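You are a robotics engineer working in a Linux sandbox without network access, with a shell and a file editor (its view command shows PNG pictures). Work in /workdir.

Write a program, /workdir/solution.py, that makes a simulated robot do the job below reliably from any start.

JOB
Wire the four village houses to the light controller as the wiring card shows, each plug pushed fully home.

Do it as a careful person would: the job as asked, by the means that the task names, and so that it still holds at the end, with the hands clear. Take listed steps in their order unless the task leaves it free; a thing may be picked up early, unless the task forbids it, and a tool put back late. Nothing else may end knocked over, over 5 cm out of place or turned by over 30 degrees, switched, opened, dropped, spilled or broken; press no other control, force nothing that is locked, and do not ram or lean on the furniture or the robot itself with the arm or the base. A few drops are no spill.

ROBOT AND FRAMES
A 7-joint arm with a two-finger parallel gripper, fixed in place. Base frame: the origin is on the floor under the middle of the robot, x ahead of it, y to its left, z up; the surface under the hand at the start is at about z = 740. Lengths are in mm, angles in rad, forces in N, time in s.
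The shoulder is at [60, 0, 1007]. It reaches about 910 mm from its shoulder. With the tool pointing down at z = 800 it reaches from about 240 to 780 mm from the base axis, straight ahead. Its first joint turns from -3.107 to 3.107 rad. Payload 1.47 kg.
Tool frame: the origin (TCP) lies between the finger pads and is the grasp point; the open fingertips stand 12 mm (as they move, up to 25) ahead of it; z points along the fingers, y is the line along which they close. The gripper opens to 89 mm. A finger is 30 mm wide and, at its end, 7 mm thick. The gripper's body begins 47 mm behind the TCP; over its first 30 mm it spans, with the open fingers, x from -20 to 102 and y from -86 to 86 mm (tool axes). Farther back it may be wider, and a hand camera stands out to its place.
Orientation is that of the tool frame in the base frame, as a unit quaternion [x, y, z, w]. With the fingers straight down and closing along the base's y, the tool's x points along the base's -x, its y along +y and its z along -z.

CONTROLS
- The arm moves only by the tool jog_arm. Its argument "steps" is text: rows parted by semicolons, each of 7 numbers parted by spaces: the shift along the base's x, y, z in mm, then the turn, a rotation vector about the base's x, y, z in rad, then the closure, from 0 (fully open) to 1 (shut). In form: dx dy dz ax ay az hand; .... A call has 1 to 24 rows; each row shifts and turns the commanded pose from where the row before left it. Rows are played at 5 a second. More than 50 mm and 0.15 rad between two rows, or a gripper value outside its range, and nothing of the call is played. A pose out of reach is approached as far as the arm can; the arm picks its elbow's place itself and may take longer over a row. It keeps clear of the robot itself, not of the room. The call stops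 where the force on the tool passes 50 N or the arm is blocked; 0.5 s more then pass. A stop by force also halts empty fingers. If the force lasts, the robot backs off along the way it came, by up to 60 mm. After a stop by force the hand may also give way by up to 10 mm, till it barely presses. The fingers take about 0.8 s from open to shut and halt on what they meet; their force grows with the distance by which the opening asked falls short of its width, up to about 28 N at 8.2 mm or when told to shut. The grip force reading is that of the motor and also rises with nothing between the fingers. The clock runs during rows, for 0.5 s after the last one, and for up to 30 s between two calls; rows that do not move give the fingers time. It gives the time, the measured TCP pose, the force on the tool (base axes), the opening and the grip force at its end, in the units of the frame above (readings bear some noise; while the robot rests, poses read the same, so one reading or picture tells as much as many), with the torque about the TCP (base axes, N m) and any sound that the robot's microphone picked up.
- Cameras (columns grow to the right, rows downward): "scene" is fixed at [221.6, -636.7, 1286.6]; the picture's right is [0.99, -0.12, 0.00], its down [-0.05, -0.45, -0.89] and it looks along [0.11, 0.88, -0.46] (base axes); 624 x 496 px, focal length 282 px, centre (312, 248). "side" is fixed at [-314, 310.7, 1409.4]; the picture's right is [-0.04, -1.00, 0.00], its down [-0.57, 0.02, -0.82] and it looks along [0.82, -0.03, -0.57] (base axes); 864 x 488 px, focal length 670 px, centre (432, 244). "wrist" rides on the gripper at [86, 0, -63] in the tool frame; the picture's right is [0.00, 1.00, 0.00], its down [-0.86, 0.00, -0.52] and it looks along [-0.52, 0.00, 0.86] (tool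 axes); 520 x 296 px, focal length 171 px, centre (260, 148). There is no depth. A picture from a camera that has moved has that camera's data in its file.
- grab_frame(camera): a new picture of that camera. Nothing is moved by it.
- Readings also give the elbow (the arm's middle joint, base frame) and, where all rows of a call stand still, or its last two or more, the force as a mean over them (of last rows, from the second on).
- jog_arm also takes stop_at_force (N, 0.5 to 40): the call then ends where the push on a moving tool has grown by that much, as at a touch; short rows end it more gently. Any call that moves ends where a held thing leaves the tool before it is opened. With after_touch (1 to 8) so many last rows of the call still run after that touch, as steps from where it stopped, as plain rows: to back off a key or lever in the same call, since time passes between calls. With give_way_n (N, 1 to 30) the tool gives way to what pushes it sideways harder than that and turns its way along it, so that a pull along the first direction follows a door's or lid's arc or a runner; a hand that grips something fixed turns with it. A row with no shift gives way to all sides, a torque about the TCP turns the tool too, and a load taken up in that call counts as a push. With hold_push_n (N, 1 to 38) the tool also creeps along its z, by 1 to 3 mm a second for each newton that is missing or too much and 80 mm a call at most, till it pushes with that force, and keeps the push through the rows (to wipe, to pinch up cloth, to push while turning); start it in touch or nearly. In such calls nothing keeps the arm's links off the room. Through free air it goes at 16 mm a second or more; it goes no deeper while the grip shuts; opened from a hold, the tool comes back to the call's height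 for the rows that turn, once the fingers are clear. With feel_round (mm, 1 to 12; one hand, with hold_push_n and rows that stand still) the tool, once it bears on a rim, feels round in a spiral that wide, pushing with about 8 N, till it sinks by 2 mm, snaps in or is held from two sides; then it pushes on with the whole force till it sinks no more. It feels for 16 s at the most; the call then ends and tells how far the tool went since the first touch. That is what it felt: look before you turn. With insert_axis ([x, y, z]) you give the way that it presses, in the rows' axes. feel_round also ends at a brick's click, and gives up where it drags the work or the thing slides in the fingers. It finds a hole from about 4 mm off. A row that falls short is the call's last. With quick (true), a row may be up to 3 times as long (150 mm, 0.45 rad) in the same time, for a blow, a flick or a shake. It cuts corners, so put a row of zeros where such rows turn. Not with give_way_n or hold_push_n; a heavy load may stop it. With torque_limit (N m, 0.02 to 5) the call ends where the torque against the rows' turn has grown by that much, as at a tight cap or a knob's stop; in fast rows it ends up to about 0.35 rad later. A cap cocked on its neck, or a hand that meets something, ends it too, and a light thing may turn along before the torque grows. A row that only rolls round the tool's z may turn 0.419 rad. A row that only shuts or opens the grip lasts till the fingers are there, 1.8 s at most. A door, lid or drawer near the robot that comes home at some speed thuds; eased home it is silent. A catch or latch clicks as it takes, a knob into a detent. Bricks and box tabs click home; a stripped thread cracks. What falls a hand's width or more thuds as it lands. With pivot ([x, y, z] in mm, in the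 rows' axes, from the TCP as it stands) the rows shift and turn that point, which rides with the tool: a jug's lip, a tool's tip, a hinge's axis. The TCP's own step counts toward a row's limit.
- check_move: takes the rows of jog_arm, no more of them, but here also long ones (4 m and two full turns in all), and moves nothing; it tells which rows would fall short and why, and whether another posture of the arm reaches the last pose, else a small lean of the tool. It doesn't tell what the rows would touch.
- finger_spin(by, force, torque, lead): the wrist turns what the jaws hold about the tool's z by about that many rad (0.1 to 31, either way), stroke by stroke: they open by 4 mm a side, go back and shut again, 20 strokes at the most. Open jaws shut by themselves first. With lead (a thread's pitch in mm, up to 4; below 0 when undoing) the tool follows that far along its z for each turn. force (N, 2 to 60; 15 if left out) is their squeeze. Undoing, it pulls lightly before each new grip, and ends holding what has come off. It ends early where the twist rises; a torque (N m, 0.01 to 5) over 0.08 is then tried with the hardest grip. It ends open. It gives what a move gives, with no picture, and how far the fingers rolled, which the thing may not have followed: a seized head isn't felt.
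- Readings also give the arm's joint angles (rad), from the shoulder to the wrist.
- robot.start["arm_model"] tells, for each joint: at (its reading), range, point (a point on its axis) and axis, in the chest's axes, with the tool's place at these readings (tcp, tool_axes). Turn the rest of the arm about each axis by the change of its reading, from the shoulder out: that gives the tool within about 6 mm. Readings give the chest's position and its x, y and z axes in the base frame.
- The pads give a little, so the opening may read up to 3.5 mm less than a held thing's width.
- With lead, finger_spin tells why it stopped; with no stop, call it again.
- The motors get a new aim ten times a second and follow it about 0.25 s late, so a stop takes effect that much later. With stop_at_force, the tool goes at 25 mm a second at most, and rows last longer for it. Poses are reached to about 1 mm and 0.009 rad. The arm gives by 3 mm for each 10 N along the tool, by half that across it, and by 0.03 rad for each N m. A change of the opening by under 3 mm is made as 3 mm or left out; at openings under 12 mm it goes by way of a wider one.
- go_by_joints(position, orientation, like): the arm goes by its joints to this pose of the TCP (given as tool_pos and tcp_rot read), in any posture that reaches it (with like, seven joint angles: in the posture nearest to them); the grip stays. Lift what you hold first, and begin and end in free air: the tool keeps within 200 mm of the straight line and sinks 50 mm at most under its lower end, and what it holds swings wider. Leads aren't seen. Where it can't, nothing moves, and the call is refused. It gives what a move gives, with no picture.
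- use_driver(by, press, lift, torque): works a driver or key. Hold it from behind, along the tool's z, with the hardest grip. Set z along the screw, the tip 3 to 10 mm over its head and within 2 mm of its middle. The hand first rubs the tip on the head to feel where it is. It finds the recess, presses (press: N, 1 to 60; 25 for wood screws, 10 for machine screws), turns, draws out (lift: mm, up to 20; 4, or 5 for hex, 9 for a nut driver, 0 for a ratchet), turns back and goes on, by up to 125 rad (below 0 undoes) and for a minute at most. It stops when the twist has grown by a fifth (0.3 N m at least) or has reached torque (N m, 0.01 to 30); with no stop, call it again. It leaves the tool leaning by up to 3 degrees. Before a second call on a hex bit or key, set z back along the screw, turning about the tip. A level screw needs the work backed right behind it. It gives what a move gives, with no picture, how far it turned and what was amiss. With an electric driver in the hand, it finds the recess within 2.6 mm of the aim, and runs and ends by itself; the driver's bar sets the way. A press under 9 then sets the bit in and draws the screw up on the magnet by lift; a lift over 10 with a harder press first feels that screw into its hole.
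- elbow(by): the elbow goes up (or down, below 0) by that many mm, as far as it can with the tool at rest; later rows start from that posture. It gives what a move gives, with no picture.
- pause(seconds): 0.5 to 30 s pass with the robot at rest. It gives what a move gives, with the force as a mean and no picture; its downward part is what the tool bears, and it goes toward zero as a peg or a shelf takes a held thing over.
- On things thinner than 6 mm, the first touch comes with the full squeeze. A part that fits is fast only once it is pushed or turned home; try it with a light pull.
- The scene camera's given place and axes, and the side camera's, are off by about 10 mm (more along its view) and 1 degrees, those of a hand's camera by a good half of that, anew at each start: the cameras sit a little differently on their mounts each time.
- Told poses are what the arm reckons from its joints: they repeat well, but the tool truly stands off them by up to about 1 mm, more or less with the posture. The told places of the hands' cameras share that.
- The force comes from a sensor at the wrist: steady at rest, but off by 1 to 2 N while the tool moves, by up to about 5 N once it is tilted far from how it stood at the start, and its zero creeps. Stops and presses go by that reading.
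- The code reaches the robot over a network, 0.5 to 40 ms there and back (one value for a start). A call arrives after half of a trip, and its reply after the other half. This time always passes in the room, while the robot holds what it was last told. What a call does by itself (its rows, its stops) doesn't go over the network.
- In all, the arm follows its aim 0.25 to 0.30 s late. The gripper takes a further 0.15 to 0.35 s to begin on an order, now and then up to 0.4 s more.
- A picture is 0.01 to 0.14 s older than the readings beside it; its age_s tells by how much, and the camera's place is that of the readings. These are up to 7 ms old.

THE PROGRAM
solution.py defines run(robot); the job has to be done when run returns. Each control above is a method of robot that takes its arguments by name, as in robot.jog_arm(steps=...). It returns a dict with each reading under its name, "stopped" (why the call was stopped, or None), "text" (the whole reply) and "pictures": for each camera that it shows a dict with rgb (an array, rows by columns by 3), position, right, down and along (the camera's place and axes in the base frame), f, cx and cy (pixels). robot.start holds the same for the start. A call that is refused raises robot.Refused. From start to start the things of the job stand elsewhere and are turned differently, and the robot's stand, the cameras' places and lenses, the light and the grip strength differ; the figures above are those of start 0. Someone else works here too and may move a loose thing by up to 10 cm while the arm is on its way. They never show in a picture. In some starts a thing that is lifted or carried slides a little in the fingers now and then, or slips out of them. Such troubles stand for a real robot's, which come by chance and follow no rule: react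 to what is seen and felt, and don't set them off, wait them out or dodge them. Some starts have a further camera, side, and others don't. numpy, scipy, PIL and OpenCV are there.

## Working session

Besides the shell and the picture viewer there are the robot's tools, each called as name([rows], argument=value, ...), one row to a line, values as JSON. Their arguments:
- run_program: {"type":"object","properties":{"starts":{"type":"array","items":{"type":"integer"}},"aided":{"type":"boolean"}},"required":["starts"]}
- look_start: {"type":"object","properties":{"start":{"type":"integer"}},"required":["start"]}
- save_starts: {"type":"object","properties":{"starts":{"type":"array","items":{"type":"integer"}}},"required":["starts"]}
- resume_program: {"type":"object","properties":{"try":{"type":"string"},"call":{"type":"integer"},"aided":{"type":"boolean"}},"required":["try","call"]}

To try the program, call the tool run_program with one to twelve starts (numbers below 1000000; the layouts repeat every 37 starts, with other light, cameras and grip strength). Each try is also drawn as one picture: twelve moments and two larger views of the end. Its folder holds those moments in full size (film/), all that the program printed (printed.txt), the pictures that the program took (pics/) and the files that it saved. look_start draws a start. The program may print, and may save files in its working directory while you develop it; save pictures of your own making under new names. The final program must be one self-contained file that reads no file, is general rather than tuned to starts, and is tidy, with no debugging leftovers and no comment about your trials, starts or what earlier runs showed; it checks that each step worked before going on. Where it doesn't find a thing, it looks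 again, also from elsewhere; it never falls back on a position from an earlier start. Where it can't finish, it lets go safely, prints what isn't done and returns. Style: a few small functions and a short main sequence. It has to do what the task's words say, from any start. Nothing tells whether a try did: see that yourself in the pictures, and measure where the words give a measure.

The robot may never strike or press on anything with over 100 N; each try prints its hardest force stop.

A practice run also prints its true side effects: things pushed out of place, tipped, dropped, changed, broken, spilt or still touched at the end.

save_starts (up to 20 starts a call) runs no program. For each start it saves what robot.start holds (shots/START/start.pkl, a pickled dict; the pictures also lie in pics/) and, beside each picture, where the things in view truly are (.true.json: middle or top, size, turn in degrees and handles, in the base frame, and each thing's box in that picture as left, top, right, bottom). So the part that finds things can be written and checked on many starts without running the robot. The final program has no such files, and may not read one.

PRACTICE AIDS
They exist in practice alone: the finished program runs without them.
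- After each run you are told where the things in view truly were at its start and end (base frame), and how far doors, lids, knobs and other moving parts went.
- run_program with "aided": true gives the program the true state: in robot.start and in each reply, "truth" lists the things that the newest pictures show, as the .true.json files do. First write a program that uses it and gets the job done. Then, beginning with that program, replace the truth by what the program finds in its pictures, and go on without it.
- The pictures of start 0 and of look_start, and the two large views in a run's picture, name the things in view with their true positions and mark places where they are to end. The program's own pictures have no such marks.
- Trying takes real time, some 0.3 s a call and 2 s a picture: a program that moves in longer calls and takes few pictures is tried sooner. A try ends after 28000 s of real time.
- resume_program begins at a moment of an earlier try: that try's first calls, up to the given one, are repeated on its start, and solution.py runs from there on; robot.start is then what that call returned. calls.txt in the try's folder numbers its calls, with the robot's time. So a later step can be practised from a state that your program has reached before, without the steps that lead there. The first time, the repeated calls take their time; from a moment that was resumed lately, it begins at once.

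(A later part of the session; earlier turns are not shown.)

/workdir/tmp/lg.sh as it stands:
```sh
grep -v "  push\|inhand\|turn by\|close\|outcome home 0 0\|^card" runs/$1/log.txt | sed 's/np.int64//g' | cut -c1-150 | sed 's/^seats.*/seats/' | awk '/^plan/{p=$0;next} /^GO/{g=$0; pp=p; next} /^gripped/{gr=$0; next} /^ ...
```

run_program(starts=[394,417,732,574,75,85,105,106,107,108,109,110], aided=false)

```text
start 394: the program ran to its end; ended at 730 s after 459 calls; force stops 0; side effects: none; picture: runs/019_start394/film.png
truly, at the start (base frame, mm): white lead middle [372.0, 285.0, 742.0]; white plug middle [422.0, 141.0, 746.0], turned 27.0 degrees; white plug middle [461.0, 161.0, 746.0], turned 27.0 degrees; green lead middle [640.0, 90.0, 743.0]; green plug middle [540.0, 203.0, 746.0], turned 34.0 degrees; green plug middle [577.0, 227.0, 746.0], turned 34.0 degrees; red lead middle [339.0, 513.0, 742.0]; red plug middle [429.0, 389.0, 746.0], turned 44.0 degrees; red plug middle [460.0, 420.0, 746.0], turned 44.0 degrees; blue lead middle [680.0, -38.0, 742.0]; blue plug middle [616.0, 101.0, 746.0], turned 16.0 degrees; blue plug middle [659.0, 114.0, 746.0], turned 16.0 degrees
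truly, at the end (base frame, mm): white lead middle [423.0, 299.0, 761.0]; white plug middle [589.0, 297.0, 780.0], turned 135.0 degrees; white plug middle [409.0, 477.0, 780.0], turned 136.0 degrees; green lead middle [529.0, 234.0, 765.0]; green plug middle [654.0, 232.0, 780.0], turned -47.0 degrees; green plug middle [491.0, 396.0, 780.0], turned 136.0 degrees; red lead middle [567.0, 197.0, 761.0]; red plug middle [721.0, 166.0, 780.0], turned 134.0 degrees; red plug middle [557.0, 329.0, 780.0], turned 133.0 degrees; blue lead middle [610.0, 84.0, 756.0]; blue plug middle [622.0, 264.0, 780.0], turned -45.0 degrees; blue plug middle [802.0, 84.0, 780.0], turned -46.0 degrees
All eight plugs are home.
real s 1222 calls 459

start 417: the program ran to its end; ended at 714 s after 474 calls; force stops 0; side effects: none; picture: runs/019_start417/film.png
truly, at the start (base frame, mm): white lead middle [121.0, 555.0, 742.0]; white plug middle [230.0, 447.0, 746.0], turned 53.0 degrees; white plug middle [256.0, 482.0, 746.0], turned 53.0 degrees; green lead middle [519.0, 146.0, 742.0]; green plug middle [389.0, 226.0, 746.0], turned 50.0 degrees; green plug middle [417.0, 260.0, 746.0], turned 50.0 degrees; red lead middle [293.0, 606.0, 742.0]; red plug middle [367.0, 472.0, 746.0], turned 37.0 degrees; red plug middle [402.0, 499.0, 746.0], turned 37.0 degrees; blue lead middle [635.0, 266.0, 742.0]; blue plug middle [518.0, 349.0, 746.0], turned 64.0 degrees; blue plug middle [538.0, 388.0, 746.0], turned 63.0 degrees
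truly, at the end (base frame, mm): white lead middle [297.0, 467.0, 756.0]; white plug middle [483.0, 474.0, 780.0], turned 135.0 degrees; white plug middle [303.0, 654.0, 780.0], turned 136.0 degrees; green lead middle [396.0, 397.0, 760.0]; green plug middle [384.0, 573.0, 780.0], turned -45.0 degrees; green plug middle [548.0, 409.0, 780.0], turned -44.0 degrees; red lead middle [462.0, 349.0, 761.0]; red plug middle [615.0, 342.0, 780.0], turned 134.0 degrees; red plug middle [450.0, 506.0, 780.0], turned 136.0 degrees; blue lead middle [508.0, 263.0, 754.0]; blue plug middle [516.0, 441.0, 780.0], turned -44.0 degrees; blue plug middle [696.0, 261.0, 780.0], turned -45.0 degrees
red lead: a move was stopped
red lead: a move was stopped
All eight plugs are home.
real s 1068 calls 474

start 732: the program ran to its end; ended at 1140 s after 701 calls; force stops 0; side effects: none; picture: runs/019_start732/film.png
truly, at the start (base frame, mm): white lead middle [-47.0, 302.0, 742.0]; white plug middle [100.0, 260.0, 746.0], turned 82.0 degrees; white plug middle [106.0, 303.0, 746.0], turned 82.0 degrees; green lead middle [552.0, 297.0, 742.0]; green plug middle [399.0, 294.0, 746.0], turned 83.0 degrees; green plug middle [404.0, 338.0, 746.0], turned 83.0 degrees; red lead middle [97.0, 449.0, 742.0]; red plug middle [222.0, 377.0, 746.0], turned 53.0 degrees; red plug middle [249.0, 412.0, 746.0], turned 52.0 degrees; blue lead middle [447.0, 461.0, 742.0]; blue plug middle [296.0, 480.0, 746.0], turned 75.0 degrees; blue plug middle [307.0, 523.0, 746.0], turned 75.0 degrees
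truly, at the end (base frame, mm): white lead middle [79.0, 492.0, 754.0]; white plug middle [207.0, 527.0, 780.0], turned -179.0 degrees; white plug middle [-48.0, 527.0, 780.0], turned -1.0 degrees; green lead middle [189.0, 497.0, 775.0]; green plug middle [299.0, 527.0, 780.0], turned 2.0 degrees; green plug middle [67.0, 526.0, 780.0], turned 179.0 degrees; red lead middle [228.0, 477.0, 772.0]; red plug middle [393.0, 526.0, 780.0], turned -180.0 degrees; red plug middle [161.0, 526.0, 779.0], turned -178.0 degrees; blue lead middle [379.0, 392.0, 752.0]; blue plug middle [253.0, 527.0, 780.0], turned 0.0 degrees; blue plug middle [508.0, 527.0, 780.0], turned -1.0 degrees
green lead: a place is out of reach
green lead: a place is out of reach
red lead: a move was stopped
green lead: a place is out of reach
green lead: a place is out of reach
All eight plugs are home.
real s 1836 calls 701

start 574: the program ran to its end; ended at 900 s after 529 calls; force stops 0; side effects: none; picture: runs/019_start574/film.png
truly, at the start (base frame, mm): white lead middle [208.0, 343.0, 742.0]; white plug middle [323.0, 241.0, 746.0], turned 57.0 degrees; white plug middle [347.0, 278.0, 746.0], turned 57.0 degrees; green lead middle [673.0, 48.0, 743.0]; green plug middle [543.0, 134.0, 746.0], turned 48.0 degrees; green plug middle [576.0, 162.0, 746.0], turned 45.0 degrees; red lead middle [362.0, 440.0, 742.0]; red plug middle [455.0, 318.0, 746.0], turned 46.0 degrees; red plug middle [486.0, 350.0, 746.0], turned 46.0 degrees; blue lead middle [685.0, 110.0, 743.0]; blue plug middle [593.0, 231.0, 746.0], turned 30.0 degrees; blue plug middle [630.0, 253.0, 746.0], turned 26.0 degrees
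truly, at the end (base frame, mm): white lead middle [356.0, 394.0, 760.0]; white plug middle [519.0, 368.0, 780.0], turned 135.0 degrees; white plug middle [338.0, 548.0, 779.0], turned 137.0 degrees; green lead middle [412.0, 342.0, 765.0]; green plug middle [420.0, 467.0, 780.0], turned 135.0 degrees; green plug middle [584.0, 303.0, 780.0], turned -45.0 degrees; red lead middle [500.0, 215.0, 756.0]; red plug middle [650.0, 236.0, 780.0], turned 135.0 degrees; red plug middle [486.0, 400.0, 780.0], turned -44.0 degrees; blue lead middle [551.0, 166.0, 757.0]; blue plug middle [551.0, 335.0, 780.0], turned -45.0 degrees; blue plug middle [731.0, 155.0, 780.0], turned -46.0 degrees
All eight plugs are home.
real s 1581 calls 529

start 75: the program ran to its end; ended at 964 s after 577 calls; force stops 0; side effects: none; picture: runs/019_start75/film.png
truly, at the start (base frame, mm): white lead middle [238.0, 424.0, 742.0]; white plug middle [333.0, 304.0, 746.0], turned 47.0 degrees; white plug middle [363.0, 336.0, 746.0], turned 47.0 degrees; green lead middle [685.0, 101.0, 742.0]; green plug middle [534.0, 128.0, 746.0], turned 72.0 degrees; green plug middle [548.0, 170.0, 746.0], turned 72.0 degrees; red lead middle [366.0, 542.0, 742.0]; red plug middle [443.0, 421.0, 746.0], turned 22.0 degrees; red plug middle [483.0, 438.0, 746.0], turned 22.0 degrees; blue lead middle [713.0, 205.0, 742.0]; blue plug middle [580.0, 255.0, 746.0], turned 77.0 degrees; blue plug middle [589.0, 298.0, 746.0], turned 77.0 degrees
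truly, at the end (base frame, mm): white lead middle [368.0, 397.0, 755.0]; white plug middle [554.0, 403.0, 780.0], turned 135.0 degrees; white plug middle [374.0, 583.0, 780.0], turned 136.0 degrees; green lead middle [459.0, 341.0, 771.0]; green plug middle [455.0, 502.0, 780.0], turned -45.0 degrees; green plug middle [619.0, 338.0, 780.0], turned -46.0 degrees; red lead middle [537.0, 261.0, 761.0]; red plug middle [686.0, 271.0, 780.0], turned 135.0 degrees; red plug middle [521.0, 436.0, 780.0], turned -45.0 degrees; blue lead middle [579.0, 211.0, 767.0]; blue plug middle [586.0, 370.0, 780.0], turned -46.0 degrees; blue plug middle [767.0, 190.0, 780.0], turned -45.0 degrees
blue lead: the fingers missed the cable
blue lead: a move was stopped
All eight plugs are home.
real s 1672 calls 577

start 85: the program ran to its end; ended at 792 s after 523 calls; force stops 0; side effects: none; picture: runs/019_start85/film.png
truly, at the start (base frame, mm): white lead middle [242.0, 447.0, 743.0]; white plug middle [318.0, 314.0, 746.0], turned 38.0 degrees; white plug middle [343.0, 334.0, 747.0], turned 39.0 degrees; green lead middle [599.0, 52.0, 742.0]; green plug middle [463.0, 123.0, 746.0], turned 54.0 degrees; green plug middle [489.0, 158.0, 746.0], turned 54.0 degrees; red lead middle [355.0, 408.0, 743.0]; red plug middle [495.0, 348.0, 746.0], turned 71.0 degrees; red plug middle [507.0, 390.0, 746.0], turned 74.0 degrees; blue lead middle [641.0, 179.0, 742.0]; blue plug middle [573.0, 315.0, 746.0], turned 18.0 degrees; blue plug middle [615.0, 329.0, 746.0], turned 18.0 degrees
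truly, at the end (base frame, mm): white lead middle [362.0, 404.0, 756.0]; white plug middle [553.0, 403.0, 780.0], turned 134.0 degrees; white plug middle [374.0, 583.0, 781.0], turned 134.0 degrees; green lead middle [449.0, 313.0, 753.0]; green plug middle [455.0, 502.0, 780.0], turned -44.0 degrees; green plug middle [619.0, 338.0, 779.0], turned -46.0 degrees; red lead middle [505.0, 296.0, 758.0]; red plug middle [686.0, 271.0, 780.0], turned 135.0 degrees; red plug middle [521.0, 436.0, 780.0], turned 134.0 degrees; blue lead middle [597.0, 201.0, 756.0]; blue plug middle [586.0, 370.0, 781.0], turned -44.0 degrees; blue plug middle [767.0, 190.0, 780.0], turned 134.0 degrees
white lead: a move was stopped
All eight plugs are home.
real s 1282 calls 523

start 105: the program ran to its end; ended at 805 s after 493 calls; force stops 0; side effects: none; picture: runs/019_start105/film.png
truly, at the start (base frame, mm): white lead middle [364.0, 291.0, 742.0]; white plug middle [378.0, 138.0, 746.0], turned 13.0 degrees; white plug middle [420.0, 148.0, 746.0], turned 13.0 degrees; green lead middle [638.0, -50.0, 742.0]; green plug middle [490.0, -12.0, 746.0], turned 67.0 degrees; green plug middle [507.0, 29.0, 746.0], turned 67.0 degrees; red lead middle [381.0, 409.0, 742.0]; red plug middle [445.0, 280.0, 746.0], turned 19.0 degrees; red plug middle [486.0, 294.0, 746.0], turned 19.0 degrees; blue lead middle [671.0, 112.0, 742.0]; blue plug middle [548.0, 180.0, 746.0], turned 72.0 degrees; blue plug middle [561.0, 222.0, 746.0], turned 72.0 degrees
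truly, at the end (base frame, mm): white lead middle [381.0, 376.0, 754.0]; white plug middle [519.0, 297.0, 780.0], turned 135.0 degrees; white plug middle [338.0, 477.0, 780.0], turned 135.0 degrees; green lead middle [399.0, 227.0, 757.0]; green plug middle [420.0, 396.0, 780.0], turned -45.0 degrees; green plug middle [584.0, 232.0, 780.0], turned -45.0 degrees; red lead middle [506.0, 191.0, 759.0]; red plug middle [650.0, 165.0, 780.0], turned 134.0 degrees; red plug middle [486.0, 329.0, 780.0], turned 135.0 degrees; blue lead middle [535.0, 102.0, 754.0]; blue plug middle [551.0, 264.0, 780.0], turned -45.0 degrees; blue plug middle [731.0, 84.0, 780.0], turned -47.0 degrees
All eight plugs are home.
real s 1250 calls 493

start 106: the program ran to its end; ended at 2248 s after 1529 calls; force stops 0; side effects: none; picture: runs/019_start106/film.png
truly, at the start (base frame, mm): white lead middle [386.0, 338.0, 742.0]; white plug middle [480.0, 218.0, 746.0], turned 45.0 degrees; white plug middle [511.0, 250.0, 746.0], turned 45.0 degrees; green lead middle [619.0, -72.0, 742.0]; green plug middle [507.0, 32.0, 746.0], turned 39.0 degrees; green plug middle [541.0, 60.0, 746.0], turned 39.0 degrees; red lead middle [345.0, 448.0, 742.0]; red plug middle [455.0, 342.0, 746.0], turned 54.0 degrees; red plug middle [480.0, 378.0, 746.0], turned 54.0 degrees; blue lead middle [742.0, 81.0, 742.0]; blue plug middle [624.0, 163.0, 746.0], turned 64.0 degrees; blue plug middle [643.0, 202.0, 746.0], turned 64.0 degrees
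truly, at the end (base frame, mm): white lead middle [430.0, 353.0, 759.0]; white plug middle [374.0, 512.0, 780.0], turned -44.0 degrees; white plug middle [554.0, 332.0, 779.0], turned 128.0 degrees; green lead middle [441.0, 249.0, 754.0]; green plug middle [455.0, 431.0, 780.0], turned -46.0 degrees; green plug middle [619.0, 267.0, 780.0], turned -46.0 degrees; red lead middle [518.0, 266.0, 755.0]; red plug middle [686.0, 201.0, 780.0], turned 135.0 degrees; red plug middle [521.0, 365.0, 780.0], turned -45.0 degrees; blue lead middle [743.0, 84.0, 742.0]; blue plug middle [634.0, 176.0, 746.0], turned 57.0 degrees; blue plug middle [643.0, 202.0, 746.0], turned 64.0 degrees
blue lead: something lies under the fingers
blue lead: something lies under the fingers
blue lead: something lies under the fingers
blue lead: something lies under the fingers
blue lead: something lies under the fingers
white lead: something lies under the fingers
blue lead: something lies under the fingers
blue lead: something lies under the fingers
blue lead: something lies under the fingers
blue lead: something lies under the fingers
blue lead: something lies under the fingers
blue lead: something lies under the fingers
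blue lead: something lies under the fingers
blue lead: something lies under the fingers
blue lead: something lies under the fingers
blue lead: something lies under the fingers
blue lead: something lies under the fingers
blue lead: something lies under the fingers
blue lead: something lies under the fingers
blue lead: something lies under the fingers
blue lead: something lies under the fingers
blue lead: something lies under the fingers
blue lead: something lies under the fingers
blue lead: something lies under the fingers
blue lead: something lies under the fingers
blue lead: something lies under the fingers
blue lead: something lies under the fingers
blue lead: something lies under the fingers
blue lead: something lies under the fingers
blue lead: something lies under the fingers
blue lead: something lies under the fingers
blue lead: something lies under the fingers
blue lead: something lies under the fingers
blue lead: something lies under the fingers
Not done: no plug is home in mill, outlet 3
real s 2190 calls 1529

start 107: the program ran to its end; ended at 844 s after 501 calls; force stops 0; side effects: none; picture: runs/019_start107/film.png
truly, at the start (base frame, mm): white lead middle [219.0, 298.0, 742.0]; white plug middle [329.0, 193.0, 746.0], turned 55.0 degrees; white plug middle [355.0, 229.0, 746.0], turned 55.0 degrees; green lead middle [541.0, 60.0, 742.0]; green plug middle [400.0, 119.0, 746.0], turned 59.0 degrees; green plug middle [422.0, 156.0, 746.0], turned 59.0 degrees; red lead middle [174.0, 542.0, 742.0]; red plug middle [320.0, 499.0, 746.0], turned 82.0 degrees; red plug middle [327.0, 542.0, 746.0], turned 82.0 degrees; blue lead middle [641.0, 119.0, 742.0]; blue plug middle [532.0, 226.0, 746.0], turned 37.0 degrees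; blue plug middle [567.0, 253.0, 746.0], turned 37.0 degrees; wiring card middle [699.0, 566.0, 917.0], turned -42.0 degrees
truly, at the end (base frame, mm): white lead middle [324.0, 456.0, 760.0]; white plug middle [483.0, 403.0, 780.0], turned 135.0 degrees; white plug middle [303.0, 583.0, 780.0], turned 135.0 degrees; green lead middle [370.0, 321.0, 753.0]; green plug middle [384.0, 502.0, 780.0], turned -45.0 degrees; green plug middle [548.0, 338.0, 780.0], turned -46.0 degrees; red lead middle [443.0, 315.0, 757.0]; red plug middle [615.0, 271.0, 780.0], turned 134.0 degrees; red plug middle [451.0, 435.0, 780.0], turned 132.0 degrees; blue lead middle [563.0, 203.0, 758.0]; blue plug middle [516.0, 370.0, 780.0], turned -45.0 degrees; blue plug middle [696.0, 190.0, 780.0], turned -47.0 degrees
All eight plugs are home.
real s 1358 calls 501

start 108: the program ran to its end; ended at 57 s after 46 calls; force stops 0; side effects: none; picture: runs/019_start108/film.png
truly, at the start (base frame, mm): white lead middle [310.0, 448.0, 743.0]; white plug middle [408.0, 331.0, 746.0], turned 52.0 degrees; white plug middle [437.0, 364.0, 746.0], turned 45.0 degrees; green lead middle [570.0, 64.0, 742.0]; green plug middle [453.0, 162.0, 746.0], turned 42.0 degrees; green plug middle [485.0, 192.0, 746.0], turned 42.0 degrees; red lead middle [341.0, 488.0, 743.0]; red plug middle [471.0, 410.0, 746.0], turned 66.0 degrees; red plug middle [490.0, 449.0, 746.0], turned 67.0 degrees; blue lead middle [693.0, 181.0, 742.0]; blue plug middle [589.0, 280.0, 746.0], turned 54.0 degrees; blue plug middle [615.0, 315.0, 746.0], turned 54.0 degrees
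truly, at the end (base frame, mm): white lead middle [310.0, 448.0, 743.0]; white plug middle [408.0, 331.0, 746.0], turned 52.0 degrees; white plug middle [437.0, 364.0, 746.0], turned 45.0 degrees; green lead middle [570.0, 64.0, 742.0]; green plug middle [453.0, 162.0, 746.0], turned 42.0 degrees; green plug middle [485.0, 192.0, 746.0], turned 42.0 degrees; red lead middle [341.0, 488.0, 743.0]; red plug middle [471.0, 410.0, 746.0], turned 66.0 degrees; red plug middle [490.0, 449.0, 746.0], turned 67.0 degrees; blue lead middle [693.0, 181.0, 742.0]; blue plug middle [589.0, 280.0, 746.0], turned 54.0 degrees; blue plug middle [615.0, 315.0, 746.0], turned 54.0 degrees; scrap tray middle [-7.0, 856.0, 760.0], turned -45.0 degrees
Giving up: the wiring card could not be read
Not done: no plug is home in barn, church, school, mill, outlet 1, outlet 2, outlet 3, outlet 4
real s 46 calls 46

start 109: the program ran to its end; ended at 1575 s after 973 calls; force stops 0; side effects: none; picture: runs/019_start109/film.png
truly, at the start (base frame, mm): white lead middle [190.0, 315.0, 742.0]; white plug middle [303.0, 213.0, 746.0], turned 56.0 degrees; white plug middle [328.0, 249.0, 746.0], turned 56.0 degrees; green lead middle [555.0, 120.0, 744.0]; green plug middle [398.0, 129.0, 746.0], turned 81.0 degrees; green plug middle [415.0, 171.0, 746.0], turned 84.0 degrees; red lead middle [330.0, 415.0, 742.0]; red plug middle [431.0, 312.0, 746.0], turned 37.0 degrees; red plug middle [467.0, 338.0, 746.0], turned 37.0 degrees; blue lead middle [589.0, 126.0, 743.0]; blue plug middle [478.0, 230.0, 746.0], turned 39.0 degrees; blue plug middle [512.0, 259.0, 746.0], turned 43.0 degrees
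truly, at the end (base frame, mm): white lead middle [370.0, 316.0, 759.0]; white plug middle [519.0, 297.0, 780.0], turned 134.0 degrees; white plug middle [338.0, 477.0, 780.0], turned 136.0 degrees; green lead middle [405.0, 213.0, 756.0]; green plug middle [420.0, 396.0, 780.0], turned -45.0 degrees; green plug middle [584.0, 232.0, 780.0], turned -46.0 degrees; red lead middle [504.0, 184.0, 757.0]; red plug middle [650.0, 165.0, 780.0], turned 135.0 degrees; red plug middle [486.0, 329.0, 780.0], turned 135.0 degrees; blue lead middle [613.0, 120.0, 768.0]; blue plug middle [551.0, 264.0, 779.0], turned -46.0 degrees; blue plug middle [731.0, 84.0, 780.0], turned -50.0 degrees
blue lead: something lies under the fingers
blue lead: something lies under the fingers
blue lead: a move was stopped
blue lead: a move was stopped
blue lead: something lies under the fingers
white lead: the plug did not go into its socket
blue lead: something lies under the fingers
blue lead: a move was stopped
blue lead: the plug is not where it was
blue lead: something lies under the fingers
All eight plugs are home.
real s 2506 calls 973

start 110: the program ran to its end; ended at 834 s after 527 calls; force stops 0; side effects: none; picture: runs/019_start110/film.png
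truly, at the start (base frame, mm): white lead middle [282.0, 110.0, 742.0]; white plug middle [319.0, -38.0, 746.0], turned 22.0 degrees; white plug middle [360.0, -21.0, 746.0], turned 22.0 degrees; green lead middle [381.0, -407.0, 742.0]; green plug middle [336.0, -261.0, 746.0], turned 9.0 degrees; green plug middle [379.0, -254.0, 746.0], turned 9.0 degrees; red lead middle [485.0, 75.0, 742.0]; red plug middle [458.0, -67.0, 746.0], turned -19.0 degrees; red plug middle [500.0, -81.0, 746.0], turned -19.0 degrees; blue lead middle [453.0, -269.0, 742.0]; blue plug middle [359.0, -149.0, 746.0], turned 30.0 degrees; blue plug middle [397.0, -127.0, 746.0], turned 29.0 degrees
truly, at the end (base frame, mm): white lead middle [390.0, 70.0, 758.0]; white plug middle [527.0, -57.0, 780.0], turned 90.0 degrees; white plug middle [527.0, 198.0, 780.0], turned 90.0 degrees; green lead middle [438.0, -91.0, 759.0]; green plug middle [527.0, 83.0, 780.0], turned -90.0 degrees; green plug middle [527.0, -149.0, 780.0], turned -90.0 degrees; red lead middle [425.0, -141.0, 756.0]; red plug middle [526.0, -243.0, 780.0], turned 89.0 degrees; red plug middle [527.0, -11.0, 780.0], turned 90.0 degrees; blue lead middle [404.0, -202.0, 761.0]; blue plug middle [526.0, -103.0, 780.0], turned -90.0 degrees; blue plug middle [526.0, -358.0, 780.0], turned -90.0 degrees
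blue lead: a move was stopped
blue lead: a move was stopped
All eight plugs are home.
real s 1244 calls 527
```

```bash
cd /workdir; cat runs/019_start108/log.txt | cut -c1-250; ls runs/019_start108; echo; sh tmp/lg.sh 019_start106 | head -70
```

```text
card 001_card [('red', 'white', 2), ('white', 'yellow', 4), ('yellow', 'red', 1), ('blue', 'blue', 3)]
card 002_card [('red', 'white', 2), ('white', 'yellow', 4), ('yellow', 'red', 1), ('blue', 'blue', 3)]
card 003_card [('red', 'white', 2), ('white', 'yellow', 4), ('yellow', 'red', 1), ('blue', 'blue', 3)]
card 004_card [('red', 'white', 2), ('white', 'yellow', 4), ('yellow', 'red', 1), ('blue', 'blue', 3)]
card 005_card [('red', 'white', 2), ('white', 'yellow', 4), ('yellow', 'red', 1), ('blue', 'blue', 3)]
GIVEUP the wiring card could not be read
plan 006_plan []
home {}
001_card.png
002_card.png
003_card.png
004_card.png
005_card.png
006_plan.pkl
006_plan.png
calls.pkl
calls.txt
film
film.png
log.txt
pics
printed.txt
solution.py

plan 005_plan b(133,-38,-162|0.92) b(144,-67,-166|0.67) r(-109,-10,31|0.79) w(69,-146,-14|0.89) w(34,-96,-33|0.80) g(162,-214,175|0.92) g(158,-258,175
PULL red True [-94.7  -9.3] [-159.  -100.5   27. ] 1.89 140 [  20. -210.]
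plan 009_plan b(133,-40,-161|0.89) b(145,-64,-171|0.73) w(110,-78,11|0.85) w(140,-103,7|0.83) g(159,-259,173|0.92) g(163,-215,173|0.90) 217.80
PULL blue True [145.  -63.7] [223.  -63.1  27. ] 2.85 76 [ 300. -165.]
STUCK blue something lies under the fingers [222.7 -63.3  29.9] [-0.1 -0.4  0.7] 21.10 233.70
plan 011_plan b(133,-36,-163|0.85) b(145,-61,-172|0.72) w(110,-75,11|0.85) w(140,-101,7|0.88) g(158,-258,175|0.92) g(163,-213,174|0.91) 266.60
PULL blue True [133.3 -36.3] [371.2 -89.3  27. ] 0.13 340 [ 340. -210.]
STUCK blue something lies under the fingers [371.3 -88.7  29.6] [ 0.2 -0.4  0.4] 21.60 283.60
plan 013_plan b(134,-37,-163|0.87) b(145,-61,-173|0.73) w(111,-76,11|0.84) w(140,-101,7|0.89) g(163,-214,175|0.93) g(159,-258,174|0.93) 317.80
PULL blue True [144.9 -61.2] [242.7 -63.2  27. ] 2.97 96 [ 320. -135.]
STUCK blue something lies under the fingers [243.4 -63.1  29.9] [-0.4 -0.5  1.1] 22.10 330.60
plan 015_plan b(133,-38,-161|0.76) b(145,-63,-172|0.73) w(140,-102,6|0.91) w(110,-77,11|0.81) g(163,-214,175|0.93) g(158,-259,175|0.88) 367.00
PULL blue True [133.3 -37.9] [357.8 -91.   27. ] 0.04 348 [ 320. -210.]
STUCK blue something lies under the fingers [357.7 -90.9  29.9] [0.1 0.5 0.2] 21.60 378.60
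plan 017_plan b(134,-36,-163|0.88) b(146,-61,-172|0.73) w(111,-76,11|0.86) w(141,-101,7|0.91) g(158,-258,174|0.92) g(163,-213,175|0.93) 409.90
PULL blue True [145.8 -61.1] [212.3 -59.   27. ] 3.00 64 [ 280. -150.]
STUCK blue something lies under the fingers [212.7 -58.7  29.8] [0.2 0.1 0.9] 22.10 420.60
plan 019_plan b(134,-36,-163|0.88) b(145,-61,-173|0.71) w(111,-75,11|0.83) w(140,-101,7|0.86) g(163,-213,174|0.92) g(158,-258,174|0.92) 456.30
PULL white True [ 140.1 -100.8] [  47.8 -112.2   27. ] -3.02 96 [ -40. -180.]
STUCK white something lies under the fingers [  48.8 -111.7   29.2] [0.1 0.3 0.9] 22.30 469.60
plan 021_plan b(134,-37,-163|0.88) b(145,-61,-174|0.74) w(111,-76,11|0.85) w(141,-102,7|0.90) g(164,-214,175|0.93) g(159,-258,175|0.92) 507.00
PULL white True [110.8 -75.8] [ 19.  -88.6  27. ] 3.11 96 [ -20. -240.]
plan 034_plan b(132,-38,-162|0.92) b(143,-63,-168|0.73) 805.90
PULL blue True [132.2 -38.5] [354.6 -88.5  27. ] 0.01 352 [ 340. -180.]
STUCK blue something lies under the fingers [354.8 -88.6  29.8] [ 0.2 -0.6  0.2] 21.60 821.60
plan 036_plan b(133,-37,-162|0.89) b(144,-61,-166|0.71) 855.00
PULL blue True [144.3 -61.4] [206.6 -58.8  27. ] 3.08 60 [ 220. -165.]
STUCK blue something lies under the fingers [206.7 -58.   29.6] [ 0.1 -1.1  0.5] 22.10 867.10
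plan 038_plan b(133,-37,-163|0.87) b(145,-61,-170|0.75) 902.00
PULL blue True [133.3 -36.8] [365.1 -89.3  27. ] 0.14 340 [ 320. -210.]
STUCK blue something lies under the fingers [364.4 -89.2  29.7] [ 0.1 -0.8  0.6] 22.30 917.50
plan 040_plan b(134,-37,-163|0.89) b(145,-62,-172|0.70) 954.60
PULL blue True [145.1 -61.5] [231.6 -63.2  27. ] 2.98 84 [ 300. -165.]
STUCK blue something lies under the fingers [232.1 -62.8  29.7] [ 0.1 -1.4  0.4] 22.30 966.50
plan 042_plan b(134,-36,-163|0.86) b(145,-61,-170|0.73) 1001.10
PULL blue True [133.5 -36.5] [375.4 -89.9  27. ] 0.21 332 [ 340. -195.]
STUCK blue something lies under the fingers [375.5 -89.7  29.7] [ 0.1 -1.8  0.5] 21.60 1016.20
plan 044_plan b(134,-36,-162|0.89) b(145,-61,-171|0.74) 1056.80
PULL blue True [145.  -61.2] [211.9 -59.1  27. ] 3.15 64 [ 180. -180.]
STUCK blue something lies under the fingers [211.1 -59.3  29.7] [ 0.9 -1.6  1. ] 22.30 1068.90
plan 046_plan b(134,-36,-163|0.88) b(145,-61,-171|0.73) 1109.30
PULL blue True [134.5 -36.1] [367.8 -88.5  27. ] 0.01 340 [ 340. -240.]
STUCK blue something lies under the fingers [368.5 -87.5  29.7] [ 0.4 -2.1  0.6] 22.10 1126.10
plan 048_plan b(134,-36,-162|0.87) b(145,-61,-171|0.72) 1163.90
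PULL blue True [144.9 -61.2] [207.7 -58.3  27. ] 3.15 60 [ 240. -150.]
STUCK blue something lies under the fingers [207.8 -58.   29.9] [ 0.2 -2.2  0.5] 21.60 1174.00
plan 050_plan b(134,-36,-163|0.88) b(145,-61,-172|0.74) 1208.20
PULL blue True [133.7 -36.5] [363.5 -91.1  27. ] 0.09 344 [ 320. -195.]
STUCK blue something lies under the fingers [363.8 -90.9  29.8] [-0.1 -1.7  0.9] 21.60 1223.10
plan 052_plan b(134,-36,-163|0.89) b(146,-61,-171|0.69) 1257.50
PULL blue True [145.8 -61.4] [208.5 -57.7  27. ] 3.14 60 [ 180. -180.]
STUCK blue something lies under the fingers [207.9 -57.   29.5] [-0.1 -2.1  0.7] 22.30 1269.20
plan 054_plan b(134,-37,-163|0.89) b(145,-61,-171|0.74) 1304.10
PULL blue True [133.8 -36.5] [365.4 -90.9  27. ] 0.09 340 [ 340. -210.]
STUCK blue something lies under the fingers [365.4 -90.6  29.9] [ 0.5 -1.8  0.1] 22.30 1319.80
plan 056_plan b(134,-37,-162|0.89) b(144,-62,-166|0.72) 1353.10
PULL blue True [144.5 -61.5] [214.8 -59.4  27. ] 3.05 68 [ 260. -135.]
STUCK blue something lies under the fingers [215.4 -59.4  29.6] [ 0.4 -2.2  0.7] 21.60 1364.80
plan 058_plan b(133,-37,-162|0.90) b(145,-61,-168|0.70) 1403.50
PULL blue True [133.4 -36.7] [385.3 -86.7  27. ] 0.42 320 [ 340. -195.]
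STUCK blue something lies under the fingers [386.  -86.7  29.7] [ 0.1 -1.7  0.3] 22.10 1420.80
plan 060_plan b(134,-36,-163|0.88) b(145,-61,-169|0.74) 1458.60
PULL blue True [145.2 -61. ] [231.4 -60.5  27. ] 2.88 84 [ 240. -180.]
STUCK blue something lies under the fingers [230.2 -59.6  29.8] [ 0.6 -2.   0.7] 22.10 1471.20
plan 062_plan b(133,-36,-164|0.86) b(145,-61,-169|0.71) 1505.50
PULL blue True [133.4 -36.2] [364.  -89.1  27. ] 0.13 344 [ 340. -240.]
STUCK blue something lies under the fingers [363.9 -88.7  29.9] [ 0.4 -1.8  0.4] 22.10 1519.90
plan 064_plan b(133,-37,-163|0.88) b(144,-62,-170|0.71) 1563.20
PULL blue True [144.5 -61.7] [207.2 -59.1  27. ] 3.07 60 [ 280. -165.]
STUCK blue something lies under the fingers [207.4 -58.3  29.6] [-0.1 -1.5  0.3] 21.60 1575.10
```

```bash
cd /workdir && sh tmp/lg.sh 019_start109 | head -120
```

```text
plan 011_plan b(-3,-45,178|0.75) w(-124,-183,11|0.93) w(-114,-226,10|0.93) g(12,-217,-143|0.89) g(-6,-177,-140|0.90) 245.00
PULL blue True [-16.1 -37.8] [ 83.  -49.9  27. ] 3.08 100 [  40. -195.]
STUCK blue something lies under the fingers [ 83.1 -49.7  31.6] [ 0.2 -0.5  0.4] 21.60 258.40
plan 013_plan b(-3,-43,176|0.81) w(-123,-181,12|0.93) w(-115,-225,11|0.91) g(12,-216,-143|0.94) g(-6,-174,-142|0.91) 297.60
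PULL blue True [-17.7 -48.6] [ 79.2 -49.9  27. ] 3.08 96 [  40. -195.]
STUCK blue something lies under the fingers [ 78.3 -49.9  31.8] [ 0.1 -0.4  0.2] 21.60 316.00
plan 015_plan b(-2,-45,176|0.80) w(-115,-226,11|0.95) w(-124,-184,12|0.93) g(12,-217,-143|0.89) g(-6,-177,-140|0.88) 350.90
PULL blue True [ -2.1 -45.3] [ 64.3 -79.8  27. ] -0.50 80 [ 200. -255.]
STUCK blue a move was stopped [ 62.5 -78.8  76. ] [-1.7  2.7 -3.9] 2.70 373.60
plan 017_plan b(-3,-45,179|0.80) w(-115,-226,10|0.93) w(-124,-183,12|0.92) g(-6,-176,-141|0.91) g(12,-217,-144|0.91) 412.70
PULL blue True [-17.4 -40. ] [ 75.9 -76.7  27. ] -0.53 104 [  40. -195.]
STUCK blue a move was stopped [ 73.1 -75.7  72.8] [-2.1  1.6 -3. ] 2.70 434.70
plan 019_plan b(-4,-44,179|0.85) w(-115,-226,11|0.94) w(-124,-183,11|0.93) g(12,-217,-143|0.90) g(-6,-177,-139|0.89) 471.20
PULL blue True [-19.2 -52.5] [ 89.6 -72.5  27. ] 2.76 120 [  40. -210.]
STUCK blue something lies under the fingers [ 89.3 -72.3  29.5] [ 0.2 -0.1  1.5] 21.90 485.30
outcome blocked 0 0
outcome blocked 0 3
outcome blocked 0 -3
outcome blocked 0 6
outcome blocked 3 1
outcome blocked -3 1
STUCK white the plug did not go into its socket [-280.1  -41.4   64.5] [0.1 0.4 0.2] 12.70 720.50
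plan 037_plan [] 868.40
PULL blue False [-10.3 -38.5] [129.6 -67.6  27. ] -0.21 148 [  20. -255.]
plan 038_plan b(51,-141,45|0.85) 918.70
PULL blue True [  50.6 -140.9] [  47.3 -227.5   27. ] 4.08 176 [-200. -180.]
plan 039_plan b(-88,-194,-33|0.81) 969.80
PULL blue True [-106.4 -175.7] [-183.6 -169.6   27. ] 5.91 188 [ -40. -210.]
plan 040_plan b(-9,-206,-74|0.79) 1014.60
PULL blue True [  -7.2 -221.9] [  37.7 -215.1   27. ] 3.06 220 [ 220. -135.]
plan 041_plan b(47,-181,-84|0.90) b(61,-94,158|0.70) 1062.80
PULL blue True [  47.3 -181. ] [ 117.5 -109.5   27. ] 2.87 164 [ 260. -165.]
plan 042_plan b(55,-117,90|0.77) b(174,-154,55|0.76) 1108.40
PULL blue True [ 185.7 -126.4] [ 162.7 -171.7   27. ] -2.31 56 [ 240. -240.]
STUCK blue something lies under the fingers [ 162.3 -171.4   30.5] [0.8 0.  2.5] 22.40 1120.00
plan 044_plan b(57,-117,85|0.78) 1150.10
PULL blue True [  49.2 -126. ] [  95.4 -163.4   27. ] -1.05 104 [-100. -255.]
STUCK blue a move was stopped [  47.8 -181.2   81.1] [ 1.3  3.8 -0.2] 2.70 1170.70
plan 046_plan b(108,-244,8|0.81) 1207.00
GO blue [ 108.1 -244.4    6.4] 278.00
STUCK blue the plug is not where it was [  98.  -246.3  106.2] [1.6 0.4 0.9] 21.60 1217.00
plan 049_plan b(105,-245,8|0.78) 1246.10
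PULL blue True [   8.9 -144.9] [  35.3 -203.2   27. ] 4.99 260 [ 140. -135.]
plan 050_plan b(225,-41,10|0.89) 1291.20
PULL blue True [203.9 -49. ] [ 194.4 -137.7   27. ] 3.08 248 [ -60. -210.]
plan 051_plan b(-161,-155,114|0.83) b(-149,-161,-155|0.66) 1344.00
PULL blue True [-160.6 -155. ] [-139.5 -195.6   27. ] 5.64 196 [  80. -225.]
plan 052_plan b(44,-198,147|0.85) 1393.40
GO blue [  43.8 -198.     6.4] 278.00
STUCK blue something lies under the fingers [  53.9 -205.9   30.7] [ 0.8 -0.2  3.1] 22.40 1408.70
plan 055_plan b(44,-197,147|0.86) 1446.80
PULL blue True [  62.5 -213.2] [  72.8 -213.2   27. ] -0.74 184 [ 260. -135.]
```

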